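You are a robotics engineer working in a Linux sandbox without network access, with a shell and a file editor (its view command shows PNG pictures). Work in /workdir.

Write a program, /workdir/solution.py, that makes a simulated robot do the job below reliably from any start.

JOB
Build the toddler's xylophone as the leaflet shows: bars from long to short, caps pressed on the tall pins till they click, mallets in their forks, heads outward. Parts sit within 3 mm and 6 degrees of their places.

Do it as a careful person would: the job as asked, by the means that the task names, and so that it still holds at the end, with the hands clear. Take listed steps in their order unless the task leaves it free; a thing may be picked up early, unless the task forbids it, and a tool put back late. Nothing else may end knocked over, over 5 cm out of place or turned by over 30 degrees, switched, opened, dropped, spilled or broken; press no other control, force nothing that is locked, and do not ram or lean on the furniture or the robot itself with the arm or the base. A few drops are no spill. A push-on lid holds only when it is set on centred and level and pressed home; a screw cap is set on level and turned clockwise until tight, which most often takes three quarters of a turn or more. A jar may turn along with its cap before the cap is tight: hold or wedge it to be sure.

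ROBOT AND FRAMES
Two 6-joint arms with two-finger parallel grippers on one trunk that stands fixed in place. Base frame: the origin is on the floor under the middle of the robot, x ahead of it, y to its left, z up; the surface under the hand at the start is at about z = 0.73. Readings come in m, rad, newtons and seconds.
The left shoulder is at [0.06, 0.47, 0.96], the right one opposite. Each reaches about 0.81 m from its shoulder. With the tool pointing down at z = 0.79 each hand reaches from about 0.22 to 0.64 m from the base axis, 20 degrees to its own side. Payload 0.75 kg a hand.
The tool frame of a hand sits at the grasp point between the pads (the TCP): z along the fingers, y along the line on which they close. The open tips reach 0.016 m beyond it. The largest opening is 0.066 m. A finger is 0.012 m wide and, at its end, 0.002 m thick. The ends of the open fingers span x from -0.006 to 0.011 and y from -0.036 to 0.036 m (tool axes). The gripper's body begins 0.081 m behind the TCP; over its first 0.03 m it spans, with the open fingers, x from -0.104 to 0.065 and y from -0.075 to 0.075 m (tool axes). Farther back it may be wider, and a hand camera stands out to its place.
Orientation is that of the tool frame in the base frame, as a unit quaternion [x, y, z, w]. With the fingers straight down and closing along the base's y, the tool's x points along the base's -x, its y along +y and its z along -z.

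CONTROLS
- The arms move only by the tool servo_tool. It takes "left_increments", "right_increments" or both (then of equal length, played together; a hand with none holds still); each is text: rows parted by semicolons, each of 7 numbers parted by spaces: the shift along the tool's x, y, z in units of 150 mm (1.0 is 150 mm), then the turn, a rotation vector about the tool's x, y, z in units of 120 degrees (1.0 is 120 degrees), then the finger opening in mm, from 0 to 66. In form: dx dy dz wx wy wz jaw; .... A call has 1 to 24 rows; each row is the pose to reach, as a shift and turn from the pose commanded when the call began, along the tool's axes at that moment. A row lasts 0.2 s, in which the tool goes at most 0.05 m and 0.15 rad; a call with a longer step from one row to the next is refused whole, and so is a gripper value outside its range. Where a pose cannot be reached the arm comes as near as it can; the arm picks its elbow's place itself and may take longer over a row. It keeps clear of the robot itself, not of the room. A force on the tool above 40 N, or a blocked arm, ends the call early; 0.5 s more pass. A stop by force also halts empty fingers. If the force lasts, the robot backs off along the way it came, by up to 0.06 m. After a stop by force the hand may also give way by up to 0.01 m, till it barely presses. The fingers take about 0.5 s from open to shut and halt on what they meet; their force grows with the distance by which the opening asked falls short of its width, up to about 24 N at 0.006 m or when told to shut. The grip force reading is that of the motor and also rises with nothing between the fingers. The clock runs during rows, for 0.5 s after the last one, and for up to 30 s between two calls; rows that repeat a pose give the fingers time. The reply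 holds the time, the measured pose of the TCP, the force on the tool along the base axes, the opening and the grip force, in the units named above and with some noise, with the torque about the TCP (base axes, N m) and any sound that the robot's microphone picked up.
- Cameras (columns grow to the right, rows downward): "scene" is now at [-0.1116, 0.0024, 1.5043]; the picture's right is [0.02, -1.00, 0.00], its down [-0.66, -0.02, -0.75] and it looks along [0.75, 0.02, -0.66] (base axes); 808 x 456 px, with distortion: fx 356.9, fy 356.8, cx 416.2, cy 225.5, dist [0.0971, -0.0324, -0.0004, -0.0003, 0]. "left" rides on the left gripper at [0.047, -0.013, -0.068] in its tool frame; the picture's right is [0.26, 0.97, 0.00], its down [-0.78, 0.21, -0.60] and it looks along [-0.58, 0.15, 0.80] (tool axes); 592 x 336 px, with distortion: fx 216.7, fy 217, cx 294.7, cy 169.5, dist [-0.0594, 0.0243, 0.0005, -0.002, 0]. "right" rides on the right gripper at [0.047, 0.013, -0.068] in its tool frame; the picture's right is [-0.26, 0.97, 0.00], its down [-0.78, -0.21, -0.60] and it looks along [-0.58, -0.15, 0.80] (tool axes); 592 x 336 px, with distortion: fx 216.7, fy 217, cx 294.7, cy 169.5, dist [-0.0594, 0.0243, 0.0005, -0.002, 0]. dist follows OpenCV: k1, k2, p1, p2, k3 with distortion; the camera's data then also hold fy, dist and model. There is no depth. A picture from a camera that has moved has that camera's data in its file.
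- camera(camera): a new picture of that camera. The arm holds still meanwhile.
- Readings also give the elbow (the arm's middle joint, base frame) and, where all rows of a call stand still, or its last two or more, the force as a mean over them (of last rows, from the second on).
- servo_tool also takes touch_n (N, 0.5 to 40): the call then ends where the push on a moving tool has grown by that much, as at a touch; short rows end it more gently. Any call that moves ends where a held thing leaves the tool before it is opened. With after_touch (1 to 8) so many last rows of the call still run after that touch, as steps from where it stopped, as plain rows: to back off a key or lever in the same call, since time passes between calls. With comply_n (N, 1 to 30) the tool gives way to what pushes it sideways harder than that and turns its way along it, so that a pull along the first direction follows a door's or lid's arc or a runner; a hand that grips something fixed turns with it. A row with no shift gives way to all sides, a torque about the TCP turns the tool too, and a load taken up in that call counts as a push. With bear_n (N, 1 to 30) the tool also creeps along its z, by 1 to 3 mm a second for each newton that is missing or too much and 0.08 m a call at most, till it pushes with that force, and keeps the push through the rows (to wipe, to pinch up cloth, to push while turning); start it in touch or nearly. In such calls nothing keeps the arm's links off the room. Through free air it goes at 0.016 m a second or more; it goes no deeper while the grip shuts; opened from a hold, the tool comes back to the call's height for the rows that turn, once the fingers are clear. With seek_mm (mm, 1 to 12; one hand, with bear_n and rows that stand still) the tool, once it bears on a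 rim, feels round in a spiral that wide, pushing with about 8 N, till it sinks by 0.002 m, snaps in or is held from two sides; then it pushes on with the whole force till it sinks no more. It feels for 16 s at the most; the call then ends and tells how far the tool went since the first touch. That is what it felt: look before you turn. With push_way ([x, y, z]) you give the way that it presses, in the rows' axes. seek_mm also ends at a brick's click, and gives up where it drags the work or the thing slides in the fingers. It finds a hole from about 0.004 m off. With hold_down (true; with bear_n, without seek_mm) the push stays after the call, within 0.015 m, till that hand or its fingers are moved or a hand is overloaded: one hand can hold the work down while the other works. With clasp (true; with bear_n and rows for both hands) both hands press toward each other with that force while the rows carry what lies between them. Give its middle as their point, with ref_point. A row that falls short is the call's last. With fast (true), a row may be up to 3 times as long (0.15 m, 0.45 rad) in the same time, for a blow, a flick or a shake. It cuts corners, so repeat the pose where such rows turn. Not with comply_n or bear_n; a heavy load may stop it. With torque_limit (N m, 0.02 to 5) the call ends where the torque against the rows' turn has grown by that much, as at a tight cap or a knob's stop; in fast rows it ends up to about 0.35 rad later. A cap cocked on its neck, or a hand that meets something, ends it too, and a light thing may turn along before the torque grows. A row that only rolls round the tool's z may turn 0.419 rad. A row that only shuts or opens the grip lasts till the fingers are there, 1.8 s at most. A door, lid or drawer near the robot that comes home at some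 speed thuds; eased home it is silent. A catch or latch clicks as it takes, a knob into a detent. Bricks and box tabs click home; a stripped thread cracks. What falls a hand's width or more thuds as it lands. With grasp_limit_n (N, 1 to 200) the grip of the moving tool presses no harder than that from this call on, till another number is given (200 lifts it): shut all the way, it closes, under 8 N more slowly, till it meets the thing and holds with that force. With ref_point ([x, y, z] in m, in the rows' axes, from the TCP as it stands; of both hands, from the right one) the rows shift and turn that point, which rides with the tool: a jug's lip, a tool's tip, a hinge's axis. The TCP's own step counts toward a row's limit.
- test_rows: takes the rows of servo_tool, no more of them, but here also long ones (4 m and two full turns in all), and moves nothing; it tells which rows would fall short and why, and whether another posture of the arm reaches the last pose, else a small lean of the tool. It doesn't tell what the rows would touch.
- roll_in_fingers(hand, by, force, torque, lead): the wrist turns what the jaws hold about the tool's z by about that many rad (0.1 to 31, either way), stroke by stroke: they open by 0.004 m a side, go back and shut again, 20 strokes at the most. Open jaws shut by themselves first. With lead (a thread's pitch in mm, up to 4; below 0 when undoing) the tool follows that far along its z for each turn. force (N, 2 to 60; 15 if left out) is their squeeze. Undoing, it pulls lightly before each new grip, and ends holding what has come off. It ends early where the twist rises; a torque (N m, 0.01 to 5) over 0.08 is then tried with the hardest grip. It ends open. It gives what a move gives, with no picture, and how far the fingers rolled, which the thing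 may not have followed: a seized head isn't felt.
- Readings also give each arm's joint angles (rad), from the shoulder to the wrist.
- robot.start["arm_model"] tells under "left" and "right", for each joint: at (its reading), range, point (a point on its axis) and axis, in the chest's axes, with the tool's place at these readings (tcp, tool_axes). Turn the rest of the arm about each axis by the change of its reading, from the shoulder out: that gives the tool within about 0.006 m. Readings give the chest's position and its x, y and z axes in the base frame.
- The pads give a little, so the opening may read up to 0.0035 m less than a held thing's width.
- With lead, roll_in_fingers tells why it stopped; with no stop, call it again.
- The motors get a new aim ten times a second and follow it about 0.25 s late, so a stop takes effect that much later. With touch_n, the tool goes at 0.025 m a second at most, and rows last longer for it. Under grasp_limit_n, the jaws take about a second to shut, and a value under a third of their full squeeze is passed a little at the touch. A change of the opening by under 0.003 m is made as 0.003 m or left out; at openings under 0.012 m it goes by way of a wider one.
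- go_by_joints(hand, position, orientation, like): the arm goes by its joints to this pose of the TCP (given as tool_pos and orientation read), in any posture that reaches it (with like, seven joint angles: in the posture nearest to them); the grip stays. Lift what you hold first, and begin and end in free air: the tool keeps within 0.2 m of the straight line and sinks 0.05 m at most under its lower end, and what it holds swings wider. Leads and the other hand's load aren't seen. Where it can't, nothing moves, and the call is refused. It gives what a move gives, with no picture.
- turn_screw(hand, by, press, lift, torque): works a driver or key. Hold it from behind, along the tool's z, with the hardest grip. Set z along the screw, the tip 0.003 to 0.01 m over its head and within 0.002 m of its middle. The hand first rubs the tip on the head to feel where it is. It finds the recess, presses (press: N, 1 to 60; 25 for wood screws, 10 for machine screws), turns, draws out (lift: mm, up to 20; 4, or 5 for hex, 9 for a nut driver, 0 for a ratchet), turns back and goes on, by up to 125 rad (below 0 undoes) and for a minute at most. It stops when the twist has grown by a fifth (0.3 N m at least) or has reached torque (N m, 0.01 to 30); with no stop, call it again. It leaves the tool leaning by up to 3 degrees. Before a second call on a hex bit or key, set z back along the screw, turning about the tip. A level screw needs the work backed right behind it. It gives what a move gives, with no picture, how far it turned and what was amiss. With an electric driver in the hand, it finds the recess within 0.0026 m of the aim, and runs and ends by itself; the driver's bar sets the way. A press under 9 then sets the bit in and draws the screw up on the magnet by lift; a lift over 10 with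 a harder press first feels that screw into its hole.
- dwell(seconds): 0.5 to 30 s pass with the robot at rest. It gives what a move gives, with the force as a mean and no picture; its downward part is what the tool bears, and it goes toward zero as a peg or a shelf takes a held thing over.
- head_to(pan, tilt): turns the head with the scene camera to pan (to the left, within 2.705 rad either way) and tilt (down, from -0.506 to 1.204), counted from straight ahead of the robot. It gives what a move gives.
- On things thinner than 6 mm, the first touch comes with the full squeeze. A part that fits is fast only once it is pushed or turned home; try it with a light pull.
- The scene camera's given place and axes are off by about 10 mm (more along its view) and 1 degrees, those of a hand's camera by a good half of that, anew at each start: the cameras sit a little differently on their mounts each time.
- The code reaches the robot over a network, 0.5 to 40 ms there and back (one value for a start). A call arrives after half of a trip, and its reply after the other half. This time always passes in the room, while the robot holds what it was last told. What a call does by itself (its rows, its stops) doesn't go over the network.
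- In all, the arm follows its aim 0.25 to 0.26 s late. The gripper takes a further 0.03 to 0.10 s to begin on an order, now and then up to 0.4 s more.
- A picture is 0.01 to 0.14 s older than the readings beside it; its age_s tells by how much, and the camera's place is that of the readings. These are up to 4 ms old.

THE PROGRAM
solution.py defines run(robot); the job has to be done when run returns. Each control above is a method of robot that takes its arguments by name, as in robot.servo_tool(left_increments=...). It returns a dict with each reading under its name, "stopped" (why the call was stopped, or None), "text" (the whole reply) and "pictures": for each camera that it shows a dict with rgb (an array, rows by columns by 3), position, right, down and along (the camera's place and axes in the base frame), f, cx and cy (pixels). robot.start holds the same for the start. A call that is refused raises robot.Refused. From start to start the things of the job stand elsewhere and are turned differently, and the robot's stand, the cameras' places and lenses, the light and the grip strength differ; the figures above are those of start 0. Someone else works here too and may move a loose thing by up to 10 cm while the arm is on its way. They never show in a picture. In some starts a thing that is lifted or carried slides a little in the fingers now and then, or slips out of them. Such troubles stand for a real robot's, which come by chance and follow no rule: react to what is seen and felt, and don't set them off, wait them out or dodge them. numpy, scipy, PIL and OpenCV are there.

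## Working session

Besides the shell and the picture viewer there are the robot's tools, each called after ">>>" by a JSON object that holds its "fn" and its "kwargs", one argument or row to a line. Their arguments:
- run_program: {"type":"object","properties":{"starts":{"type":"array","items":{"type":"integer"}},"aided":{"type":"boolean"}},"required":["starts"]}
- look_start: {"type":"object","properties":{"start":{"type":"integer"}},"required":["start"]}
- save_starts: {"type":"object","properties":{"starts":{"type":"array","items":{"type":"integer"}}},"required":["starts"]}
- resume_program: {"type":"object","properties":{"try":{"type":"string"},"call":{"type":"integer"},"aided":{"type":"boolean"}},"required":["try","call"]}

Start 0 reads:
clock: 0.0
left_tool_pos: [0.3498, 0.0478, 1.024]
left_orientation: [0.003, 1.0, 0.011, -0.008]
left_contact_force: [-0.4, 0.4, -0.1]
left_torque: [-0.01, -0.05, -0.01]
left_grip_width: 0.066
left_gripper_force: 0.0
left_joint angles: [0.969, 0.616, 0.0, 0.777, 0.002, 1.775, 0.963]
left_elbow: [0.1859, 0.2869, 1.1701]
right_tool_pos: [0.3433, -0.2382, 0.9955]
right_orientation: [-0.001, 1.0, -0.005, -0.007]
right_contact_force: [0.1, -0.6, -0.4]
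right_torque: [0.03, 0.0, -0.01]
right_grip_width: 0.066
right_gripper_force: 0.1
right_joint angles: [0.686, 0.056, 0.0, 1.719, 0.002, 1.386, 0.682]
right_elbow: [0.119, -0.4221, 1.256]
chest position: [0.0001, -0.0, 0.96]
chest axes: [[1.0, -0.0004, 0.0], [0.0004, 1.0, 0.0], [0.0, 0.0, 1.0]]
head pan, tilt: [0.024, 0.723]
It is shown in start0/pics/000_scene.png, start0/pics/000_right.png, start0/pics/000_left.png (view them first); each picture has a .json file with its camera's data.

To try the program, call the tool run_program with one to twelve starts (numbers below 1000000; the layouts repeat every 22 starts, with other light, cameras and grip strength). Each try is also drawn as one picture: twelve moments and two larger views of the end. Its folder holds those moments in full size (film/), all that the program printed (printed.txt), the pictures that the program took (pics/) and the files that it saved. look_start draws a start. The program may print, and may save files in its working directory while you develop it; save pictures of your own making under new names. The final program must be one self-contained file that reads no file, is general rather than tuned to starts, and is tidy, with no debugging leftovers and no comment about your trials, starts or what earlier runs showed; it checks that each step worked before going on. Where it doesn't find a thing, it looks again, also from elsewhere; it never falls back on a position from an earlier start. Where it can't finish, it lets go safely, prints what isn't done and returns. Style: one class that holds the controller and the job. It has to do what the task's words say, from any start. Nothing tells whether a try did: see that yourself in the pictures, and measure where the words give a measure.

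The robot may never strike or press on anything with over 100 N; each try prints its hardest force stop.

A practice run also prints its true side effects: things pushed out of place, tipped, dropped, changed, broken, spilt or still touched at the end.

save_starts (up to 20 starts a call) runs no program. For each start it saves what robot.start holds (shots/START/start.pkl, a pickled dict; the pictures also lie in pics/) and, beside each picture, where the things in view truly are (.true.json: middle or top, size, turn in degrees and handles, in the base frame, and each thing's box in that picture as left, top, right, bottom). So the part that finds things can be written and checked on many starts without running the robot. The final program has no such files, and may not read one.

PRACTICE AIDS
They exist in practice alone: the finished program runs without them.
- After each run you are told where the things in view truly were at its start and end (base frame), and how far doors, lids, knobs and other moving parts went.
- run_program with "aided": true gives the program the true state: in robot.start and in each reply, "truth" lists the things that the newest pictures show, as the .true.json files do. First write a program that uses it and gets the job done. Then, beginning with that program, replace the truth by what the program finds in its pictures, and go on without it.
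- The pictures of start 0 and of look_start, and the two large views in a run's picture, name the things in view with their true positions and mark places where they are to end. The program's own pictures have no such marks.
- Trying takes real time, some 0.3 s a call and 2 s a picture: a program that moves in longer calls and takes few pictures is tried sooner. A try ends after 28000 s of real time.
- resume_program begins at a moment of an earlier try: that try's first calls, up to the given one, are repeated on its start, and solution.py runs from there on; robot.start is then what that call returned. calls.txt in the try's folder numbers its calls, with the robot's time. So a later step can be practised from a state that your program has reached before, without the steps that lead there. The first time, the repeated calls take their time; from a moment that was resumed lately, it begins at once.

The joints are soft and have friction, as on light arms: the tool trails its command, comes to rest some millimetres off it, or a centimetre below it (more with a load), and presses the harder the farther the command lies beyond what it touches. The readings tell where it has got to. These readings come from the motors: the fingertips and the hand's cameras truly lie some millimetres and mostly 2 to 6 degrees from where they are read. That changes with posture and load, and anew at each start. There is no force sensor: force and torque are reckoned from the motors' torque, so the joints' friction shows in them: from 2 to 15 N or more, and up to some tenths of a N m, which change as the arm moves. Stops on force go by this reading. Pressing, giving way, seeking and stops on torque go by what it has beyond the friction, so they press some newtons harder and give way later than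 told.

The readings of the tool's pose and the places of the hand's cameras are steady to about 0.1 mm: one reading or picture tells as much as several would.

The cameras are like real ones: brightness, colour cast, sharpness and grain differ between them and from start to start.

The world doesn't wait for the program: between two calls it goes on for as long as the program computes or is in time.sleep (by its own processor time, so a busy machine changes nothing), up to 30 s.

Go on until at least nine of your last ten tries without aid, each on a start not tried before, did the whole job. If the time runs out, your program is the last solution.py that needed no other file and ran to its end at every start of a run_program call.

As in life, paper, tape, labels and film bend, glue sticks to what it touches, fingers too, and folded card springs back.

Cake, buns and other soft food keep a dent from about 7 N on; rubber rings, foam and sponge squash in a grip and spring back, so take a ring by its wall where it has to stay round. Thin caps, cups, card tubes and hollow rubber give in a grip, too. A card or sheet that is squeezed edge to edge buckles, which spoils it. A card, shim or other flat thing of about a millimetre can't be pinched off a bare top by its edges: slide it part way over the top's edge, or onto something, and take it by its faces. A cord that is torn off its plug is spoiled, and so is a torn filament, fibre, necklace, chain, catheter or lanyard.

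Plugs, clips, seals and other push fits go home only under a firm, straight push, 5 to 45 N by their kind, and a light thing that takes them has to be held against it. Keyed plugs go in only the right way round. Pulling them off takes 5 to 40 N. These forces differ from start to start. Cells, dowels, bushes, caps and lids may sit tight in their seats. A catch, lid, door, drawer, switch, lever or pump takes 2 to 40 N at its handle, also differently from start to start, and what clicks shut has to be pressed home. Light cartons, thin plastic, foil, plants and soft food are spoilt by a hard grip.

```bash
cd /workdir; ls -laR . | head -50; for f in start0/pics/*.json; do echo $f; cat $f; echo; done; nproc; free -g; python3 -c "import cv2, scipy, numpy; print(cv2.__version__, scipy.__version__, numpy.__version__)"; python3 --version; pip list 2>/dev/null
```

```text
.:
total 16
drwxr-xr-x  4 agent agent 4096 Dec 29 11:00 .
drwxr-xr-x 22 root  root  4096 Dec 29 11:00 ..
drwxr-xr-x  2 agent agent 4096 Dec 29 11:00 pics
drwxr-xr-x  3 agent agent 4096 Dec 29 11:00 start0

./pics:
total 8
drwxr-xr-x 2 agent agent 4096 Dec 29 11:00 .
drwxr-xr-x 4 agent agent 4096 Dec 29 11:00 ..

./start0:
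total 12
drwxr-xr-x 3 agent agent 4096 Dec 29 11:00 .
drwxr-xr-x 4 agent agent 4096 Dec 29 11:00 ..
drwxr-xr-x 2 agent agent 4096 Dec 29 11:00 pics

./start0/pics:
total 1076
drwxr-xr-x 2 agent agent   4096 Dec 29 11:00 .
drwxr-xr-x 3 agent agent   4096 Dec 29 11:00 ..
-rw-r--r-- 1 agent agent    275 Jan  1  1970 000_left.json
-rw-r--r-- 1 agent agent 270435 Jan  1  1970 000_left.png
-rw-r--r-- 1 agent agent    274 Jan  1  1970 000_right.json
-rw-r--r-- 1 agent agent 301672 Jan  1  1970 000_right.png
-rw-r--r-- 1 agent agent    278 Jan  1  1970 000_scene.json
-rw-r--r-- 1 agent agent 502938 Jan  1  1970 000_scene.png
start0/pics/000_left.json
{"position": [0.3047, 0.0349, 1.0923], "right": [-0.2513, 0.9676, 0.0239], "down": [0.7851, 0.1893, 0.5897], "along": [0.5661, 0.167, -0.8072], "f": 216.7, "cx": 294.7, "cy": 169.5, "fy": 217.0, "dist": [-0.0594, 0.0243, 0.0005, -0.002, 0], "model": "radial", "age_s": 0.028}
start0/pics/000_right.json
{"position": [0.2954, -0.2249, 1.0635], "right": [0.2544, 0.967, -0.0133], "down": [0.7841, -0.1982, 0.588], "along": [0.566, -0.16, -0.8087], "f": 216.7, "cx": 294.7, "cy": 169.5, "fy": 217.0, "dist": [-0.0594, 0.0243, 0.0005, -0.002, 0], "model": "radial", "age_s": 0.052}
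start0/pics/000_scene.json
{"position": [-0.1116, 0.0024, 1.5043], "right": [0.0249, -0.9997, 0.0], "down": [-0.661, -0.0164, -0.7502], "along": [0.7499, 0.0186, -0.6612], "f": 356.9, "cx": 416.2, "cy": 225.5, "fy": 356.8, "dist": [0.0971, -0.0324, -0.0004, -0.0003, 0], "model": "radial", "age_s": 0.025}
2
               total        used        free      shared  buff/cache   available
Mem:               3           0           3           0           0           3
Swap:              0           0           0
4.12.0 1.16.1 2.3.5
Python 3.13.15
```

View /workdir/start0/pics/000_scene.png

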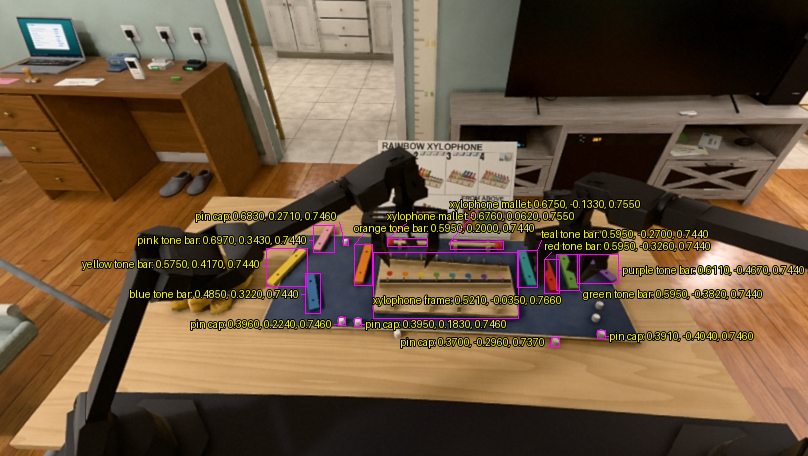

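View /workdir/start0/pics/000_right.png

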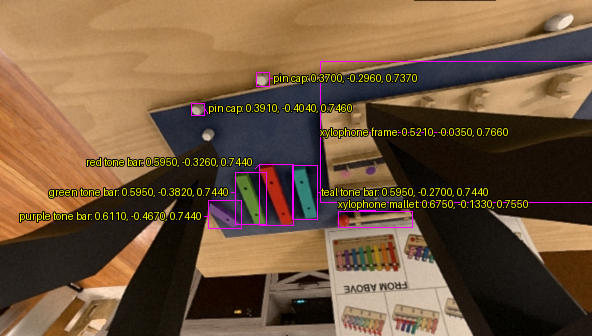

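View /workdir/start0/pics/000_left.png

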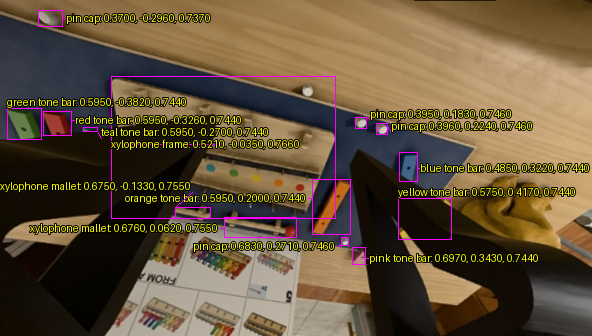

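>>> {"fn": "save_starts", "kwargs": {
  "starts": [0,1,2,3,4,5,6,7,8,9,10]
}}

```text
shots/0: start.pkl, pics/000_scene.true.json, pics/000_right.true.json, pics/000_left.true.json
shots/1: start.pkl, pics/000_scene.true.json, pics/000_right.true.json, pics/000_left.true.json
shots/2: start.pkl, pics/000_scene.true.json, pics/000_right.true.json, pics/000_left.true.json
shots/3: start.pkl, pics/000_scene.true.json, pics/000_right.true.json, pics/000_left.true.json
shots/4: start.pkl, pics/000_scene.true.json, pics/000_right.true.json, pics/000_left.true.json
shots/5: start.pkl, pics/000_scene.true.json, pics/000_right.true.json, pics/000_left.true.json
shots/6: start.pkl, pics/000_scene.true.json, pics/000_right.true.json, pics/000_left.true.json
shots/7: start.pkl, pics/000_scene.true.json, pics/000_right.true.json, pics/000_left.true.json
shots/8: start.pkl, pics/000_scene.true.json, pics/000_right.true.json, pics/000_left.true.json
shots/9: start.pkl, pics/000_scene.true.json, pics/000_right.true.json, pics/000_left.true.json
shots/10: start.pkl, pics/000_scene.true.json, pics/000_right.true.json, pics/000_left.true.json
```

>>> {"fn": "save_starts", "kwargs": {
  "starts": [11,12,13,14,15,16,17,18,19,20,21]
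}}

```text
shots/11: start.pkl, pics/000_scene.true.json, pics/000_right.true.json, pics/000_left.true.json
shots/12: start.pkl, pics/000_scene.true.json, pics/000_right.true.json, pics/000_left.true.json
shots/13: start.pkl, pics/000_scene.true.json, pics/000_right.true.json, pics/000_left.true.json
shots/14: start.pkl, pics/000_scene.true.json, pics/000_right.true.json, pics/000_left.true.json
shots/15: start.pkl, pics/000_scene.true.json, pics/000_right.true.json, pics/000_left.true.json
shots/16: start.pkl, pics/000_scene.true.json, pics/000_right.true.json, pics/000_left.true.json
shots/17: start.pkl, pics/000_scene.true.json, pics/000_right.true.json, pics/000_left.true.json
shots/18: start.pkl, pics/000_scene.true.json, pics/000_right.true.json, pics/000_left.true.json
shots/19: start.pkl, pics/000_scene.true.json, pics/000_right.true.json, pics/000_left.true.json
shots/20: start.pkl, pics/000_scene.true.json, pics/000_right.true.json, pics/000_left.true.json
shots/21: start.pkl, pics/000_scene.true.json, pics/000_right.true.json, pics/000_left.true.json
```

```bash
cd /workdir; ls shots/0 shots/0/pics; cat shots/0/pics/000_scene.true.json; python3 -c "
import pickle
d=pickle.load(open('shots/0/start.pkl','rb'))
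for k,v in d.items():
    if k=='pictures':
        for c,p in v.items(): print(c,{kk:(vv if kk!='rgb' else vv.shape) for kk,vv in p.items()})
    else: print(k,repr(v))
"
```

```text
shots/0:
pics
start.pkl

shots/0/pics:
000_left.json
000_left.png
000_left.true.json
000_right.json
000_right.png
000_right.true.json
000_scene.json
000_scene.png
000_scene.true.json
{"time_s": 0.0, "things": [{"name": "xylophone frame", "centre": [0.521, -0.035, 0.766], "size": [0.37, 0.192, 0.054], "yaw": -90.0, "tilt": 0, "foot_top_z": [0.739, 0.793], "box": [373, 252, 518, 318]}, {"name": "red tone bar", "centre": [0.595, -0.326, 0.744], "size": [0.024, 0.16, 0.011], "yaw": -88.0, "tilt": 0, "foot_top_z": [0.739, 0.75], "box": [544, 259, 559, 293]}, {"name": "orange tone bar", "centre": [0.595, 0.2, 0.744], "size": [0.024, 0.151, 0.011], "yaw": -93.0, "tilt": 0, "foot_top_z": [0.739, 0.75], "box": [354, 244, 372, 285]}, {"name": "yellow tone bar", "centre": [0.575, 0.417, 0.744], "size": [0.024, 0.143, 0.011], "yaw": 69.0, "tilt": 0, "foot_top_z": [0.739, 0.75], "box": [266, 248, 307, 286]}, {"name": "green tone bar", "centre": [0.595, -0.382, 0.744], "size": [0.024, 0.138, 0.011], "yaw": -91.0, "tilt": 0, "foot_top_z": [0.739, 0.75], "box": [556, 254, 579, 290]}, {"name": "teal tone bar", "centre": [0.595, -0.27, 0.744], "size": [0.024, 0.131, 0.011], "yaw": -88.0, "tilt": 0, "foot_top_z": [0.739, 0.75], "box": [517, 250, 537, 287]}, {"name": "blue tone bar", "centre": [0.485, 0.322, 0.744], "size": [0.024, 0.123, 0.011], "yaw": -69.0, "tilt": 0, "foot_top_z": [0.739, 0.75], "box": [305, 273, 320, 313]}, {"name": "purple tone bar", "centre": [0.611, -0.467, 0.744], "size": [0.024, 0.116, 0.011], "yaw": 119.0, "tilt": 0, "foot_top_z": [0.739, 0.75], "box": [577, 254, 618, 283]}, {"name":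 "pink tone bar", "centre": [0.697, 0.343, 0.744], "size": [0.024, 0.113, 0.011], "yaw": -98.0, "tilt": 0, "foot_top_z": [0.739, 0.75], "box": [313, 225, 334, 252]}, {"name": "xylophone mallet", "centre": [0.676, 0.062, 0.755], "size": [0.161, 0.026, 0.026], "yaw": 90.0, "tilt": 7, "foot_top_z": [0.74, 0.769], "box": [387, 238, 427, 246]}, {"name": "xylophone mallet", "centre": [0.675, -0.133, 0.755], "size": [0.161, 0.026, 0.026], "yaw": -90.0, "tilt": 7, "foot_top_z": [0.74, 0.769], "box": [450, 241, 503, 249]}, {"name": "pin cap", "centre": [0.683, 0.271, 0.746], "size": [0.016, 0.016, 0.014], "yaw": 70.0, "tilt": 0, "foot_top_z": [0.739, 0.753], "box": [343, 238, 348, 245]}, {"name": "pin cap", "centre": [0.391, -0.404, 0.746], "size": [0.016, 0.016, 0.014], "yaw": -65.0, "tilt": 0, "foot_top_z": [0.739, 0.753], "box": [597, 330, 605, 338]}, {"name": "pin cap", "centre": [0.395, 0.183, 0.746], "size": [0.016, 0.016, 0.014], "yaw": 4.0, "tilt": 0, "foot_top_z": [0.739, 0.753], "box": [354, 318, 361, 326]}, {"name": "pin cap", "centre": [0.37, -0.296, 0.737], "size": [0.016, 0.016, 0.014], "yaw": -21.0, "tilt": 0, "foot_top_z": [0.73, 0.744], "box": [551, 337, 559, 346]}, {"name": "pin cap", "centre": [0.396, 0.224, 0.746], "size": [0.016, 0.016, 0.014], "yaw": -126.0, "tilt": 0, "foot_top_z": [0.739, 0.753], "box": [338, 317, 345, 325]}]}stopped None
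text 'clock: 0.0\nleft_tool_pos: [0.3498, 0.0478, 1.024]\nleft_orientation: [0.003, 1.0, 0.011, -0.008]\nleft_contact_force: [-0.4, 0.4, -0.1]\nleft_torque: [-0.01, -0.05, -0.01]\nleft_grip_width: 0.066\nleft_gripper_force: 0.0\nleft_joint angles: [0.969, 0.616, 0.0, 0.777, 0.002, 1.775, 0.963]\nleft_elbow: [0.1859, 0.2869, 1.1701]\nright_tool_pos: [0.3433, -0.2382, 0.9955]\nright_orientation: [-0.001, 1.0, -0.005, -0.007]\nright_contact_force: [0.1, -0.6, -0.4]\nright_torque: [0.03, 0.0, -0.01]\nright_grip_width: 0.066\nright_gripper_force: 0.1\nright_joint angles: [0.686, 0.056, 0.0, 1.719, 0.002, 1.386, 0.682]\nright_elbow: [0.119, -0.4221, 1.256]\nchest position: [0.0001, -0.0, 0.96]\nchest axes: [[1.0, -0.0004, 0.0], [0.0004, 1.0, 0.0], [0.0, 0.0, 1.0]]\nhead pan, tilt: [0.024, 0.723]'
clock 0.0
left_tool_pos [0.3498, 0.0478, 1.024]
left_orientation [0.003, 1.0, 0.011, -0.008]
left_contact_force [-0.4, 0.4, -0.1]
left_torque [-0.01, -0.05, -0.01]
left_grip_width 0.066
left_gripper_force 0.0
left_joint angles [0.969, 0.616, 0.0, 0.777, 0.002, 1.775, 0.963]
left_elbow [0.1859, 0.2869, 1.1701]
right_tool_pos [0.3433, -0.2382, 0.9955]
right_orientation [-0.001, 1.0, -0.005, -0.007]
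right_contact_force [0.1, -0.6, -0.4]
right_torque [0.03, 0.0, -0.01]
right_grip_width 0.066
right_gripper_force 0.1
right_joint angles [0.686, 0.056, 0.0, 1.719, 0.002, 1.386, 0.682]
right_elbow [0.119, -0.4221, 1.256]
chest position [0.0001, -0.0, 0.96]
chest axes [[1.0, -0.0004, 0.0], [0.0004, 1.0, 0.0], [0.0, 0.0, 1.0]]
head pan, tilt [0.024, 0.723]
scene {'position': array([-0.1116,  0.0024,  1.5043]), 'right': array([ 0.0249, -0.9997,  0.    ]), 'down': array([-0.661 , -0.0164, -0.7502]), 'along': array([ 0.7499,  0.0186, -0.6612]), 'f': 356.9, 'cx': 416.2, 'cy': 225.5, 'fy': 356.8, 'dist': array([ 0.0971, -0.0324, -0.0004, -0.0003,  0.    ]), 'model': 'radial', 'age_s': 0.025, 'rgb': (456, 808, 3)}
right {'position': array([ 0.2954, -0.2249,  1.0635]), 'right': array([ 0.2544,  0.967 , -0.0133]), 'down': array([ 0.7841, -0.1982,  0.588 ]), 'along': array([ 0.566 , -0.16  , -0.8087]), 'f': 216.7, 'cx': 294.7, 'cy': 169.5, 'fy': 217.0, 'dist': array([-0.0594,  0.0243,  0.0005, -0.002 ,  0.    ]), 'model': 'radial', 'age_s': 0.052, 'rgb': (336, 592, 3)}
left {'position': array([0.3047, 0.0349, 1.0923]), 'right': array([-0.2513,  0.9676,  0.0239]), 'down': array([0.7851, 0.1893, 0.5897]), 'along': array([ 0.5661,  0.167 , -0.8072]), 'f': 216.7, 'cx': 294.7, 'cy': 169.5, 'fy': 217.0, 'dist': array([-0.0594,  0.0243,  0.0005, -0.002 ,  0.    ]), 'model': 'radial', 'age_s': 0.028, 'rgb': (336, 592, 3)}
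arm_model {'left': {'at': [0.96848, 0.61593, 0.0, 0.77615, 0.00175, 1.77535, 0.96307], 'range': [[-3.05433, 3.05433], [-1.81514, 1.22173], [0.0, 0.0], [0.03491, 3.10669], [-3.05433, 3.05433], [-1.8326, 2.19911], [-3.05433, 3.05433]], 'point': [[0.06, 0.47, -0.0481], [0.06, 0.47, 0.0], [0.06, 0.47, 0.0], [0.1857, 0.2871, 0.2105], [0.2972, 0.125, 0.246], [0.353, 0.0439, 0.2638], [0.3513, 0.046, 0.1591]], 'axis': [[0.0, 0.0, -1.0], [0.824, 0.5666, 0.0], [0.0, 0.0, 0.0], [0.824, 0.5666, 0.0], [-0.5576, 0.8109, -0.1778], [0.8242, 0.5663, -0.0017], [0.016, -0.0202, 0.9997]], 'slides': [False, False, False, False, False, False, False], 'tcp': [0.3499, 0.0479, 0.0641], 'tool_axes': [[-0.9999, 0.0047, 0.0153], [0.005, 0.9998, 0.0201], [-0.0152, 0.0202, -0.9997]]}, 'right': {'at': [0.68557, 0.05603, 0.0, 1.71932, 0.00122, 1.38527, 0.68312], 'range': [[-3.05433, 3.05433], [-1.81514, 1.22173], [0.0, 0.0], [0.03491, 3.10669], [-3.05433, 3.05433], [-1.8326, 2.19911], [-3.05433, 3.05433]], 'point': [[0.06, -0.47, -0.048], [0.06, -0.47, 0.0], [0.06, -0.47, 0.0], [0.119, -0.4217, 0.2962], [0.2706, -0.2977, 0.2555], [0.3464, -0.2357, 0.2352], [0.3448, -0.2369, 0.1305]], 'axis': [[0.0, 0.0, 1.0], [-0.6331, 0.774, 0.0], [0.0, 0.0, 0.0], [-0.6331, 0.774, 0.0], [0.7579, 0.6199, -0.2032], [-0.6329, 0.7742, 0.0012], [-0.0155, -0.0111, -0.9998]], 'slides': [False, False, False, False, False, False, False], 'tcp': [0.3434, -0.2379, 0.0355], 'tool_axes': [[-0.9999, -0.0013, 0.0147], [-0.0015, 0.9999, -0.0111], [-0.0147, -0.0111, -0.9998]]}}
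```

```bash
cd /workdir; mkdir -p v; python3 -c "
import cv2,numpy as np
ims=[cv2.imread(f'shots/{i}/pics/000_scene.png')[120:400,150:750] for i in range(22)]
for k in range(2):
    s=ims[k*12:k*12+12]
    while len(s)<12: s.append(np.zeros_like(ims[0]))
    cv2.imwrite(f'v/all{k}.png',np.vstack([np.hstack(s[r*3:r*3+3]) for r in range(4)]))
im=cv2.imread('shots/0/pics/000_scene.png')
cv2.imwrite('v/a.png',cv2.resize(im[130:370,250:660],None,fx=4,fy=4,interpolation=cv2.INTER_CUBIC))
"
```

```text
(no output)
```

View /workdir/v/all0.png

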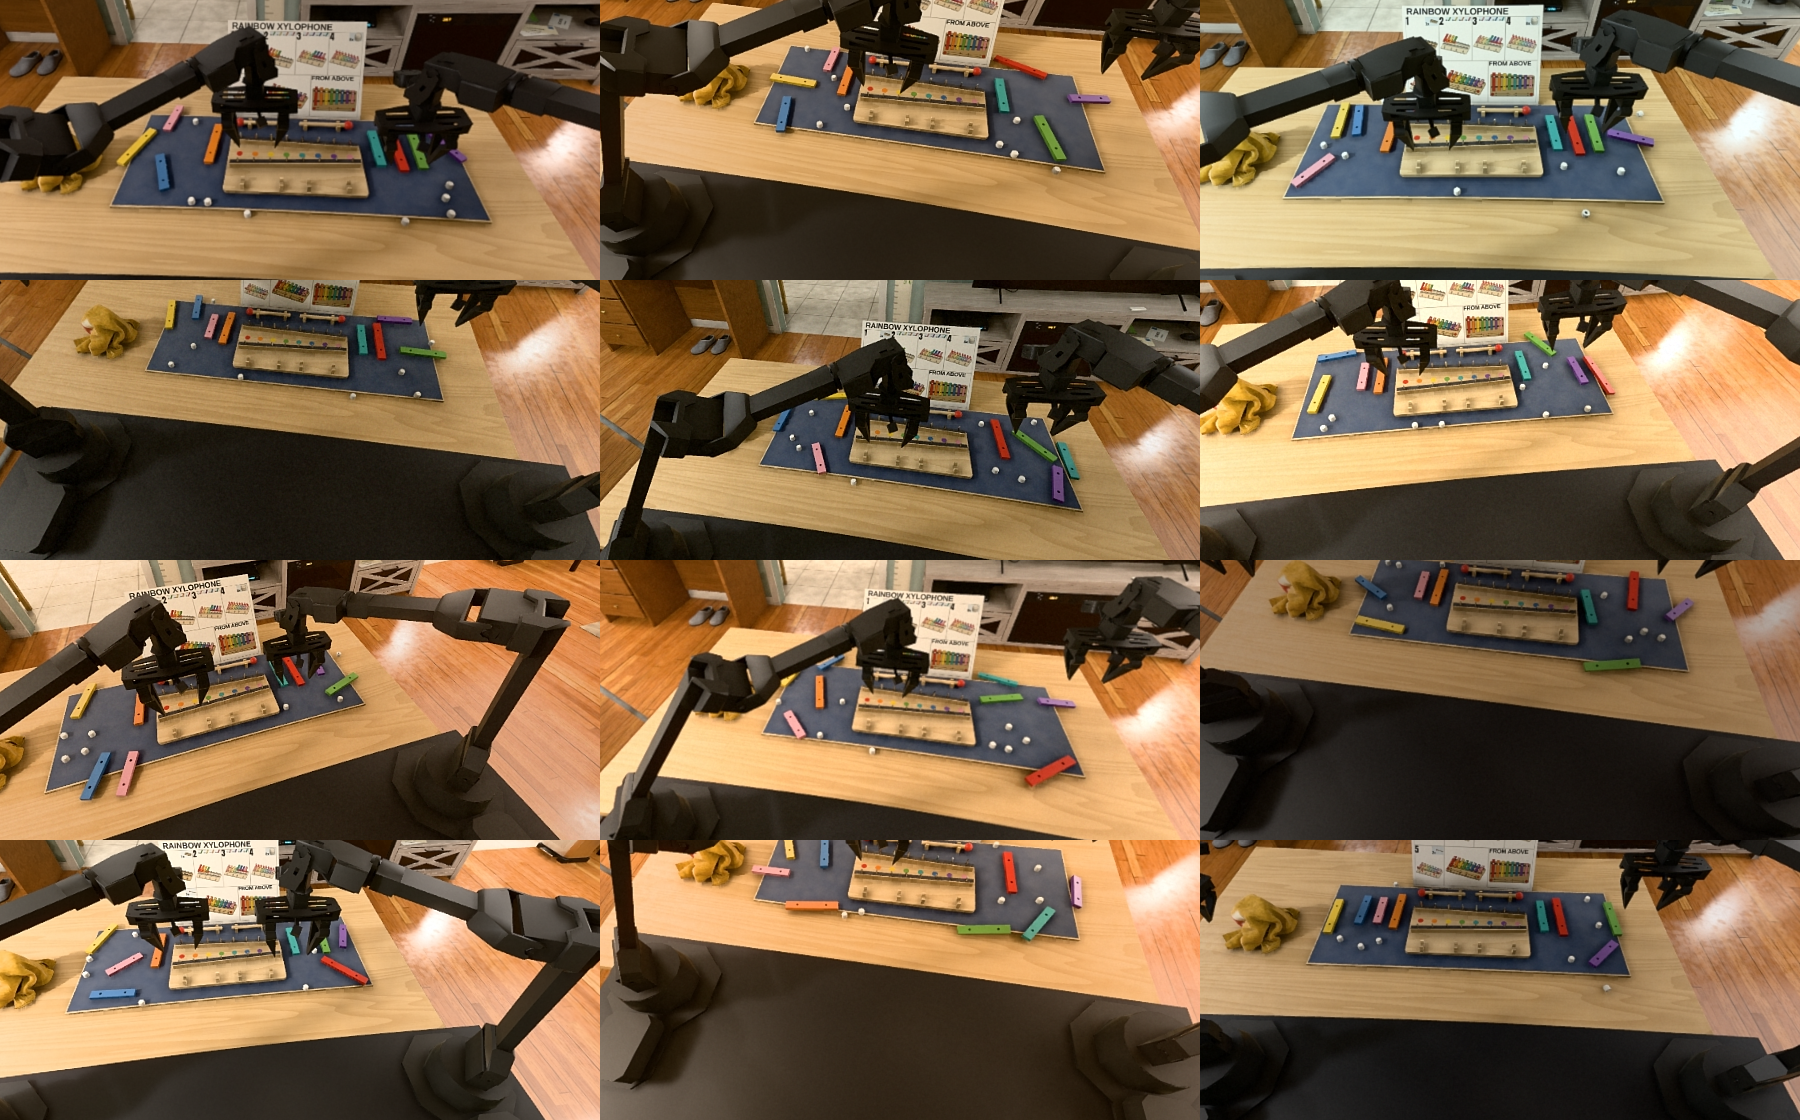

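View /workdir/v/all1.png

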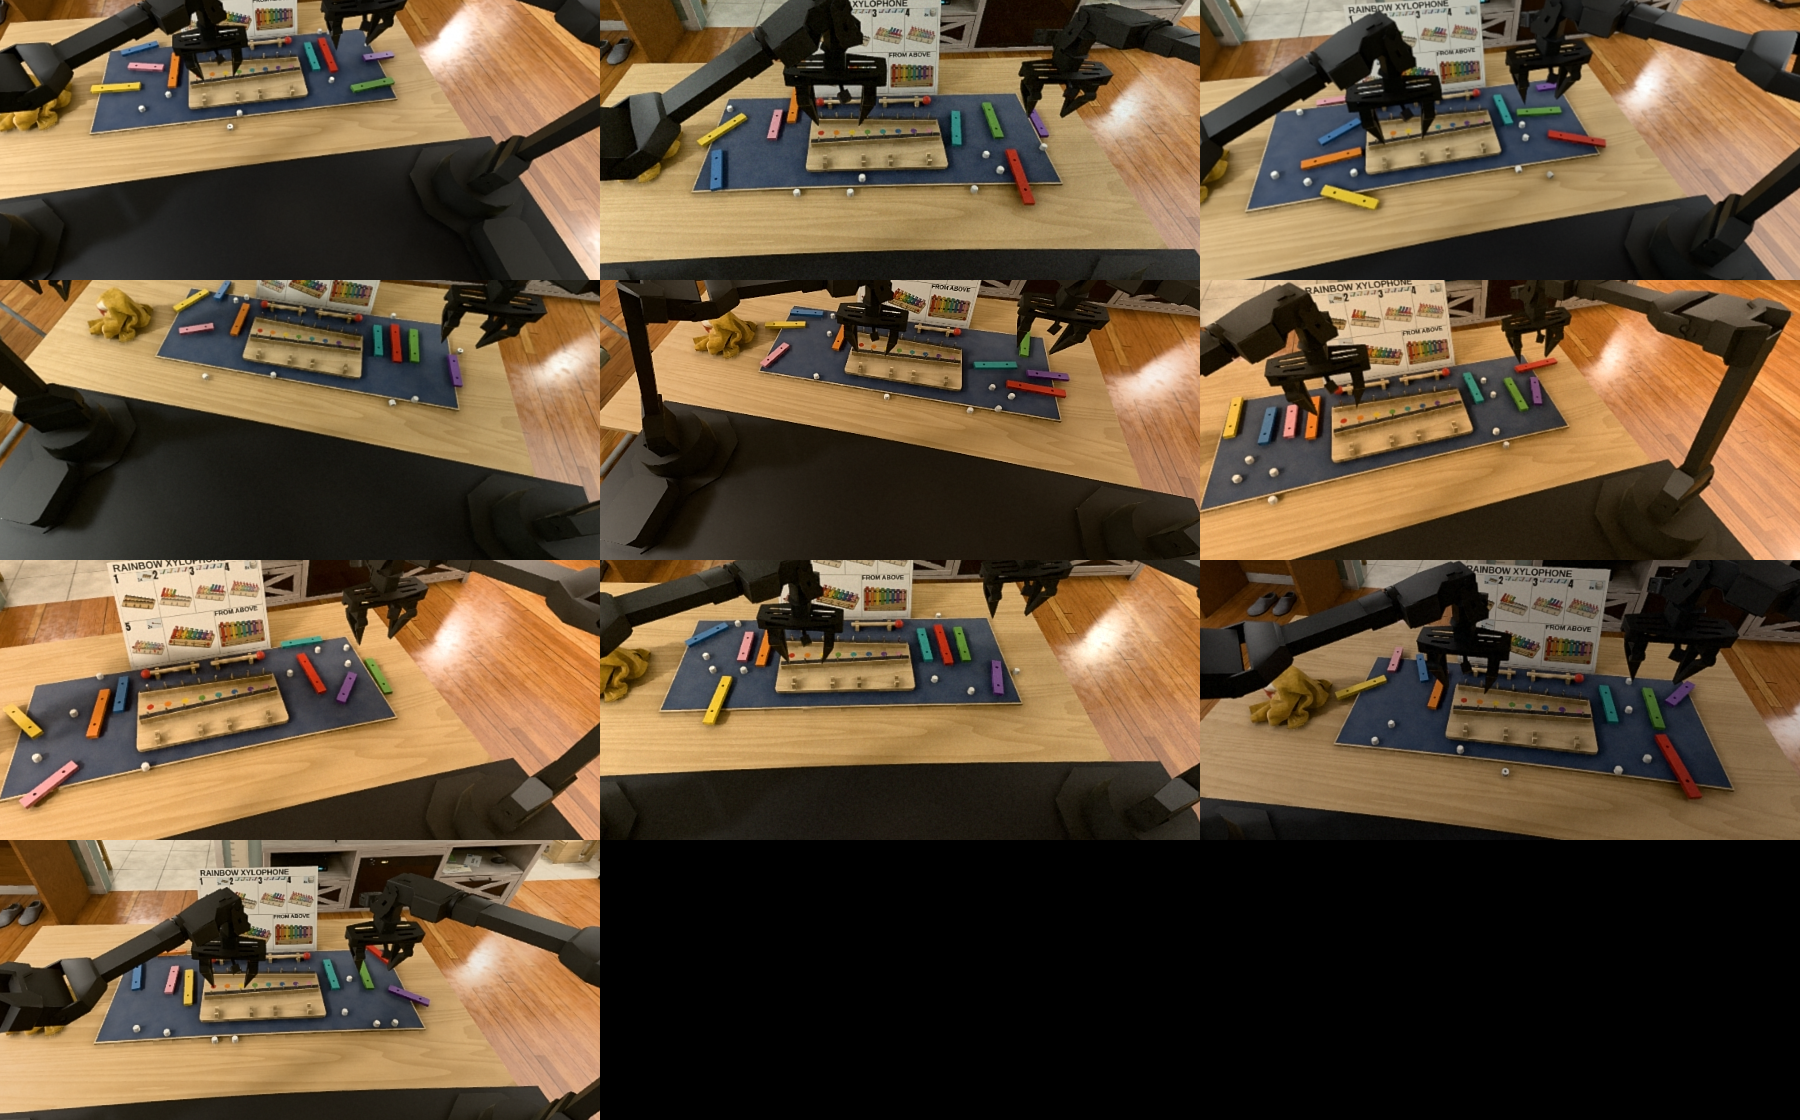

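View /workdir/v/a.png

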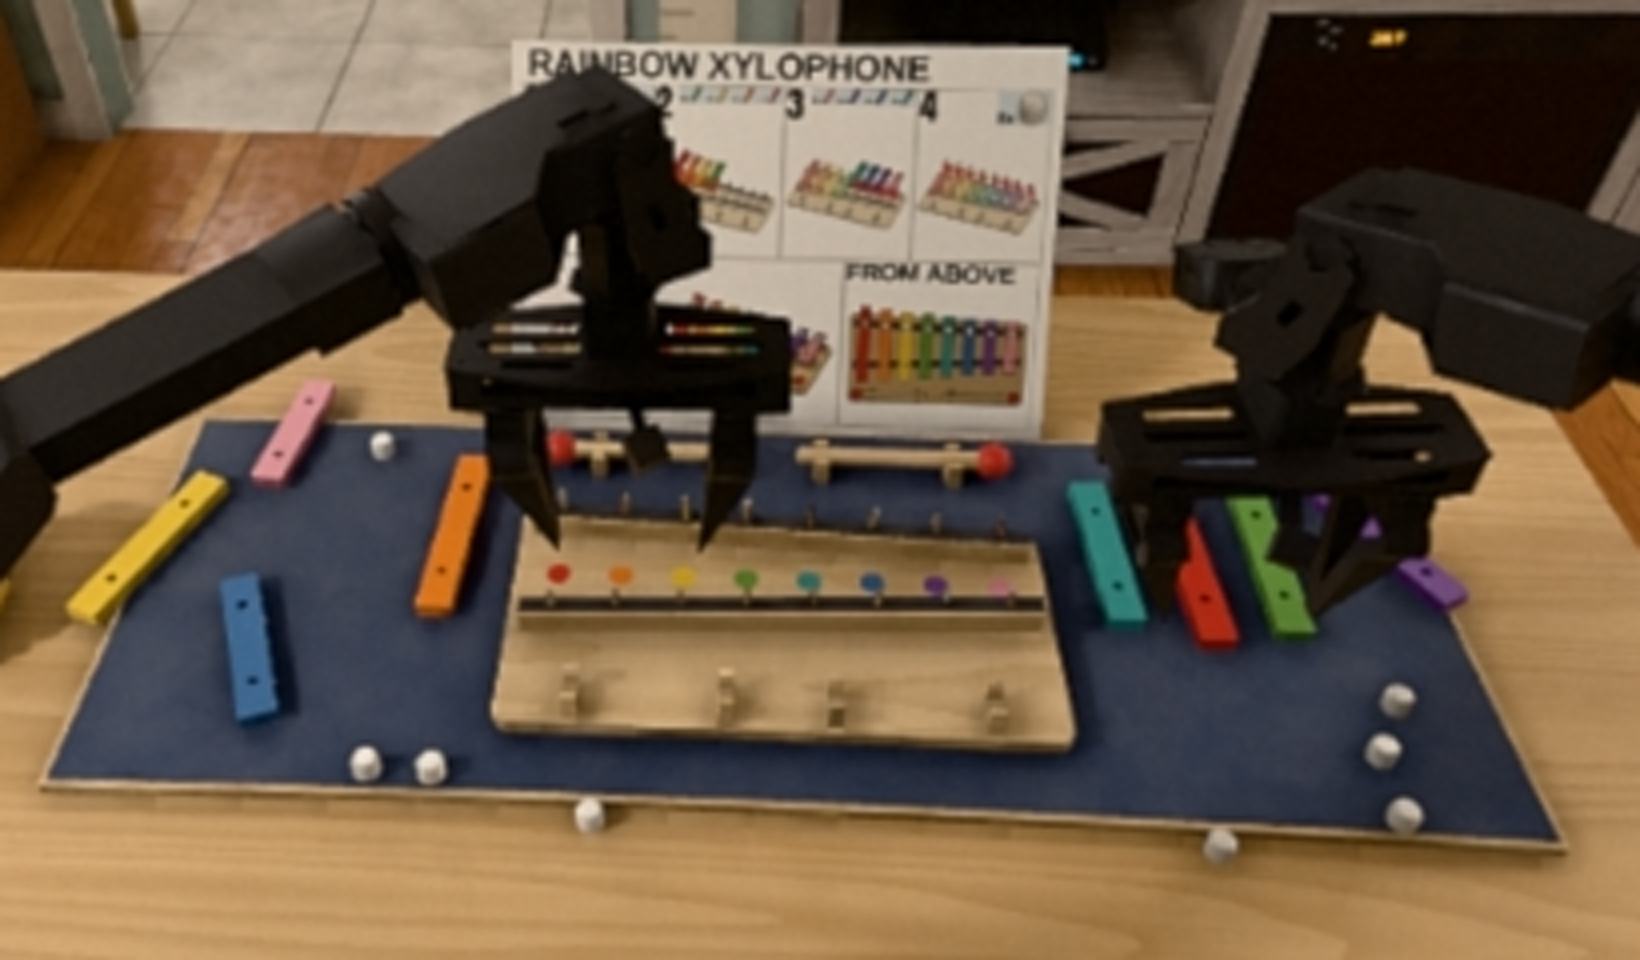

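```bash
cd /workdir; python3 -c "
import json,pickle,numpy as np
for i in range(22):
    T={}
    for c in ['scene','left','right']:
        for t in json.load(open(f'shots/{i}/pics/000_{c}.true.json'))['things']:
            T[(t['name'],tuple(t['centre']))]=t
    d=pickle.load(open(f'shots/{i}/start.pkl','rb'))
    print('==',i,d['head pan, tilt'],d['left_tool_pos'],d['right_tool_pos'],d['chest position'])
    s=''
    for k,t in sorted(T.items()):
        n=t['name'].replace(' tone bar','').replace('xylophone ','').replace('pin ','')
        s+='%s(%d %d %d y%d%s) '%(n,*[round(1000*c) for c in t['centre']],t['yaw'],' T%d'%t['tilt'] if t['tilt'] else '')
    print(s)
"
```

```text
== 0 [0.024, 0.723] [0.3498, 0.0478, 1.024] [0.3433, -0.2382, 0.9955] [0.0001, -0.0, 0.96]
blue(485 322 744 y-69) green(595 -382 744 y-91) orange(595 200 744 y-93) cap(370 -296 737 y-21) cap(391 -404 746 y-65) cap(395 183 746 y4) cap(396 224 746 y-126) cap(683 271 746 y70) pink(697 343 744 y-98) purple(611 -467 744 y119) red(595 -326 744 y-88) teal(595 -270 744 y-88) frame(521 -35 766 y-90) mallet(675 -133 755 y-90 T7) mallet(676 62 755 y90 T7) yellow(575 417 744 y69) 
== 1 [0.182, 0.88] [0.2835, 0.0571, 1.069] [0.4089, -0.3777, 1.0482] [-0.0001, 0.0, 0.96]
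blue(421 349 744 y99) green(461 -377 744 y-77) orange(595 200 744 y-93) cap(400 239 746 y152) cap(415 -248 746 y-154) cap(474 176 746 y128) cap(505 -302 746 y16) cap(704 359 746 y-29) pink(668 266 744 y-95) purple(621 -513 742 y-167 T7) red(731 -337 743 y-30 T9) teal(595 -270 744 y-88) frame(521 -35 766 y-90) mallet(675 -133 755 y-90 T7) mallet(676 62 755 y90 T7) yellow(552 362 744 y176) 
== 2 [0.021, 0.744] [0.3417, 0.0888, 0.9935] [0.3653, -0.2024, 1.0192] [0.0002, 0.0001, 0.96]
blue(641 356 744 y-81) green(595 -332 744 y-91) orange(595 250 744 y-93) cap(395 48 746 y115) cap(463 -368 746 y-60) cap(476 -228 746 y35) cap(506 357 746 y-169) cap(733 298 737 y6) pink(459 424 744 y-127) purple(578 -426 744 y-18) red(595 -276 744 y-88) teal(595 -220 744 y-88) frame(536 14 766 y-89) mallet(676 -83 755 y-90 T7) mallet(676 112 755 y90 T7) yellow(643 408 744 y-86) 
== 3 [0.131, 0.986] [0.3687, 0.6621, 1.063] [0.3609, -0.2804, 1.0641] [0.0002, -0.0001, 0.96]
blue(685 380 744 y97) green(557 -409 744 y177) orange(595 250 744 y-93) cap(366 -184 737 y-130) cap(389 166 746 y56) cap(410 396 746 y159) cap(604 -444 746 y-109) cap(734 332 737 y46) pink(595 306 744 y-91) purple(702 -336 744 y180) red(595 -276 744 y-88) teal(595 -220 744 y-88) frame(521 15 766 y-90) mallet(676 -83 755 y-90 T7) mallet(676 113 755 y90 T7) yellow(635 466 744 y101) 
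== 4 [0.152, 0.707] [0.2871, 0.0296, 1.0492] [0.3347, -0.2511, 1.0777] [-0.0, 0.0001, 0.9601]
blue(577 420 744 y-91) green(584 -425 744 y-48) orange(595 200 744 y-93) cap(366 124 737 y-39) cap(456 320 746 y-161) cap(493 355 746 y71) cap(651 -277 746 y-178) cap(687 -454 746 y-161) pink(427 246 744 y117) purple(451 -453 744 y-107) red(595 -326 744 y-88) teal(548 -515 735 y87) frame(521 -35 766 y-90) mallet(675 -133 755 y-90 T7) mallet(676 62 755 y90 T7) yellow(714 272 744 y-169) 
== 5 [-0.089, 0.869] [0.3439, 0.0812, 1.0291] [0.3508, -0.2722, 1.0656] [0.0001, -0.0001, 0.9601]
blue(698 353 744 y-169) green(694 -352 744 y120) orange(595 200 744 y-93) cap(388 88 746 y-60) cap(399 -422 746 y65) cap(404 341 746 y84) cap(438 325 746 y4) cap(500 -249 746 y-1) pink(595 256 744 y-91) purple(555 -442 744 y96) red(531 -504 742 y100 T16) teal(595 -270 744 y-88) frame(521 -35 766 y-90) mallet(676 -133 755 y-90 T7) mallet(676 63 755 y90 T7) yellow(535 378 744 y-97) 
== 6 [-0.286, 0.766] [0.2875, 0.0299, 1.0459] [0.3493, -0.2292, 0.9834] [0.0, 0.0001, 0.9601]
blue(385 304 744 y72) green(477 -461 744 y20) orange(595 200 744 y-93) cap(441 -244 746 y164) cap(462 388 746 y111) cap(471 342 746 y56) cap(526 331 746 y84) cap(708 -292 746 y-14) pink(366 228 743 y-106 T7) purple(599 -419 744 y-95) red(595 -326 744 y-88) teal(595 -270 744 y-88) frame(521 -35 766 y-90) mallet(675 -133 755 y-90 T7) mallet(676 62 755 y90 T7) yellow(676 369 744 y76) 
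== 7 [0.147, 0.71] [0.3504, 0.0431, 1.0243] [0.4378, -0.3855, 1.0466] [0.0, -0.0002, 0.9599]
blue(735 288 743 y56 T7) green(631 -328 744 y14) orange(572 292 744 y-75) cap(369 78 737 y18) cap(431 -311 746 y0) cap(506 416 746 y-116) cap(513 -329 746 y60) cap(537 203 746 y-81) pink(423 332 744 y132) purple(640 -502 744 y9 T8) red(381 -406 744 y-146) teal(729 -335 743 y-21 T12) frame(521 -35 766 y-90) mallet(675 -133 755 y-90 T7) mallet(676 62 755 y90 T7) yellow(652 410 744 y73) 
== 8 [0.138, 1.009] [0.3865, 0.6236, 0.9418] [0.4075, -0.3252, 1.0367] [-0.0001, -0.0001, 0.9599]
blue(562 412 744 y-33) green(372 -304 742 y11 T16) orange(595 200 744 y-93) cap(462 -355 746 y145) cap(494 -398 746 y-94) cap(674 350 746 y-61) cap(681 388 746 y81) cap(696 209 746 y37) pink(595 256 744 y-91) purple(589 -506 743 y-133 T9) red(652 -388 744 y-99) teal(570 -255 744 y-82) frame(521 -35 766 y-90) mallet(676 -133 755 y-90 T7) mallet(676 63 755 y90 T7) yellow(422 343 744 y-7) 
== 9 [-0.124, 0.834] [0.3358, 0.1106, 1.0361] [0.263, -0.1217, 1.076] [-0.0, 0.0001, 0.9599]
blue(427 357 744 y-3) green(595 -332 744 y-91) orange(595 250 744 y-93) cap(386 271 746 y-8) cap(575 462 746 y30) cap(680 341 746 y0) cap(697 -265 746 y-98) cap(706 -230 746 y170) pink(542 348 744 y38) purple(602 -412 744 y-107) red(445 -366 744 y136) teal(595 -220 744 y-88) frame(521 15 766 y-90) mallet(676 -83 755 y-90 T7) mallet(676 112 755 y90 T7) yellow(672 446 744 y68) 
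== 10 [0.162, 1.051] [0.3466, 0.0659, 1.0076] [0.3757, -0.2919, 1.0766] [-0.0, -0.0, 0.96]
blue(595 256 744 y101) green(373 -244 742 y9 T19) orange(381 247 744 y8) cap(369 149 737 y-96) cap(382 101 746 y94) cap(496 -402 746 y-169) cap(707 -290 746 y35) cap(734 253 737 y-72) pink(490 402 744 y-179) purple(546 -509 741 y80 T15) red(595 -326 744 y-88) teal(414 -391 744 y55) frame(521 -35 766 y-90) mallet(676 -133 755 y-90 T7) mallet(676 63 755 y90 T7) yellow(620 382 744 y-69) 
== 11 [0.047, 0.92] [0.3754, 0.6447, 0.9417] [0.393, -0.3621, 1.0092] [0.0, 0.0001, 0.96]
blue(595 362 744 y-93) green(593 -440 744 y-89) orange(595 250 744 y-93) cap(338 -369 738 y114 T90) cap(444 334 746 y162) cap(468 285 746 y81) cap(471 403 746 y8) cap(562 -392 746 y-19) pink(595 306 744 y-91) purple(451 -383 744 y45) red(595 -276 744 y-88) teal(595 -220 744 y-88) frame(521 15 766 y-90) mallet(676 -83 755 y-90 T7) mallet(676 113 755 y90 T7) yellow(563 448 744 y-90) 
== 12 [-0.145, 0.948] [0.3506, 0.0372, 0.9776] [0.3283, -0.2596, 1.0557] [-0.0001, -0.0, 0.9602]
blue(711 319 744 y17) green(441 -434 744 y-174) orange(595 200 744 y-93) cap(347 31 737 y55 T180) cap(389 0 746 y91) cap(490 214 746 y-155) cap(626 -479 746 y-161) cap(709 -362 746 y4) pink(618 291 744 y-12) purple(561 -496 744 y-171 T9) red(595 -326 744 y-88) teal(595 -270 744 y-88) frame(521 -35 766 y-90) mallet(675 -133 755 y-90 T7) mallet(676 62 755 y90 T7) yellow(539 374 744 y178) 
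== 13 [-0.03, 0.766] [0.2877, 0.0338, 1.0829] [0.389, -0.3699, 0.9925] [-0.0, 0.0001, 0.96]
blue(441 379 744 y105) green(595 -382 744 y-91) orange(679 211 744 y-90) cap(368 -274 737 y32) cap(369 167 737 y-55) cap(401 5 746 y-31) cap(418 -351 746 y-47) cap(665 403 746 y32) pink(595 256 744 y-91) purple(595 -512 735 y-90) red(401 -393 744 y-93) teal(566 -270 744 y-100) frame(521 -35 766 y-90) mallet(676 -133 755 y-90 T7) mallet(676 63 755 y90 T7) yellow(580 401 744 y-132) 
== 14 [-0.201, 0.775] [0.2885, 0.0201, 1.0384] [0.3342, -0.2507, 1.05] [0.0001, -0.0001, 0.96]
blue(592 226 744 y-148) green(564 -379 744 y174) orange(496 240 744 y-173) cap(431 293 746 y158) cap(469 -304 746 y-57) cap(469 376 746 y60) cap(520 -310 746 y-37) cap(697 352 746 y169) pink(742 254 735 y-175) purple(672 -469 744 y-179) red(439 -448 744 y-23) teal(595 -270 744 y-88) frame(521 -35 766 y-90) mallet(675 -133 755 y-90 T7) mallet(676 62 755 y90 T7) yellow(366 187 742 y153 T9) 
== 15 [0.227, 0.986] [0.3675, 0.6591, 0.9631] [0.3596, -0.3036, 1.0282] [0.0002, 0.0001, 0.9598]
blue(729 351 743 y-94 T7) green(595 -332 744 y-91) orange(595 250 744 y-93) cap(384 91 746 y-73) cap(604 -472 737 y59 T180) cap(683 289 746 y61) cap(709 255 746 y-172) cap(719 -269 746 y-12) pink(517 382 744 y25) purple(517 -444 744 y-88) red(595 -276 744 y-88) teal(595 -220 744 y-88) frame(521 15 766 y-90) mallet(676 -83 755 y-90 T7) mallet(676 112 755 y90 T7) yellow(648 445 744 y57) 
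== 16 [0.199, 0.949] [0.3397, 0.097, 0.9744] [0.392, -0.2654, 1.0038] [-0.0001, 0.0, 0.9599]
blue(678 407 744 y-173) green(679 -378 744 y-99) orange(595 250 744 y-93) cap(366 50 737 y159) cap(367 -198 737 y-167) cap(383 -275 746 y159) cap(588 294 746 y60) cap(682 307 746 y1) pink(454 444 744 y-112) purple(539 -428 744 y-177) red(478 -386 744 y178) teal(551 -275 744 y11) frame(521 15 766 y-90) mallet(676 -83 755 y-90 T7) mallet(676 112 755 y90 T7) yellow(600 462 744 y-167) 
== 17 [-0.278, 0.778] [0.3439, 0.0814, 1.0372] [0.4386, -0.3589, 0.9859] [0.0001, 0.0002, 0.96]
blue(595 312 744 y-93) green(535 -390 744 y-89) orange(595 200 744 y-93) cap(411 -282 746 y46) cap(436 281 746 y28) cap(441 358 746 y-11) cap(489 340 746 y-27) cap(616 -312 746 y36) pink(595 256 744 y-91) purple(531 -457 744 y-108) red(646 -512 743 y-171 T5) teal(595 -270 744 y-88) frame(521 -35 766 y-90) mallet(676 -133 755 y-90 T7) mallet(676 63 755 y90 T7) yellow(651 401 744 y91) 
== 18 [-0.216, 0.761] [0.3845, 0.6265, 0.943] [0.3907, -0.3731, 1.0279] [-0.0, 0.0001, 0.96]
blue(623 195 744 y-94) green(532 -514 735 y87) orange(571 246 744 y-97) cap(382 131 746 y-112) cap(466 366 746 y-44) cap(590 -446 746 y133) cap(658 -469 746 y-51) cap(707 256 746 y-130) pink(391 325 744 y-140) purple(502 -406 744 y51) red(580 -328 744 y95) teal(716 -343 744 y179) frame(521 -35 766 y-90) mallet(676 -133 755 y-90 T7) mallet(676 63 755 y90 T7) yellow(589 422 744 y128) 
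== 19 [-0.044, 0.857] [0.3434, 0.081, 0.9749] [0.412, -0.3208, 1.0301] [0.0, -0.0002, 0.96]
blue(646 426 744 y-139) green(595 -332 744 y-91) orange(595 250 744 y-93) cap(419 -318 746 y-137) cap(504 295 746 y179) cap(558 407 746 y-103) cap(694 348 746 y87) cap(732 -286 737 y-135) pink(595 306 744 y-91) purple(464 -400 744 y77) red(595 -276 744 y-88) teal(595 -220 744 y-88) frame(521 15 766 y-90) mallet(676 -83 755 y-90 T7) mallet(676 113 755 y90 T7) yellow(409 339 744 y85) 
== 20 [0.14, 0.74] [0.3427, 0.0862, 1.0334] [0.382, -0.2411, 1.0559] [-0.0, 0.0002, 0.9601]
blue(676 267 744 y-70) green(595 -382 744 y-91) orange(595 200 744 y-93) cap(396 107 746 y116) cap(396 322 746 y-34) cap(430 -330 746 y-25) cap(452 297 746 y169) cap(691 -342 746 y165) pink(704 358 744 y93) purple(658 -466 744 y48) red(424 -390 744 y100) teal(595 -270 744 y-88) frame(521 -35 766 y-90) mallet(675 -133 755 y-90 T7) mallet(676 62 755 y90 T7) yellow(573 421 744 y36) 
== 21 [-0.033, 0.733] [0.3511, 0.0339, 0.9923] [0.3707, -0.2818, 1.0144] [0.0001, 0.0002, 0.9601]
blue(619 372 744 y-79) green(595 -382 744 y-91) orange(726 305 743 y-172 T21) cap(369 47 737 y-148) cap(370 103 737 y143) cap(396 236 746 y-90) cap(397 -359 746 y-90) cap(440 -278 746 y139) pink(595 256 744 y-91) purple(495 -490 744 y148) red(693 -457 744 y-62) teal(595 -270 744 y-88) frame(521 -35 766 y-90) mallet(675 -133 755 y-90 T7) mallet(676 62 755 y90 T7) yellow(561 199 744 y96) 
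```

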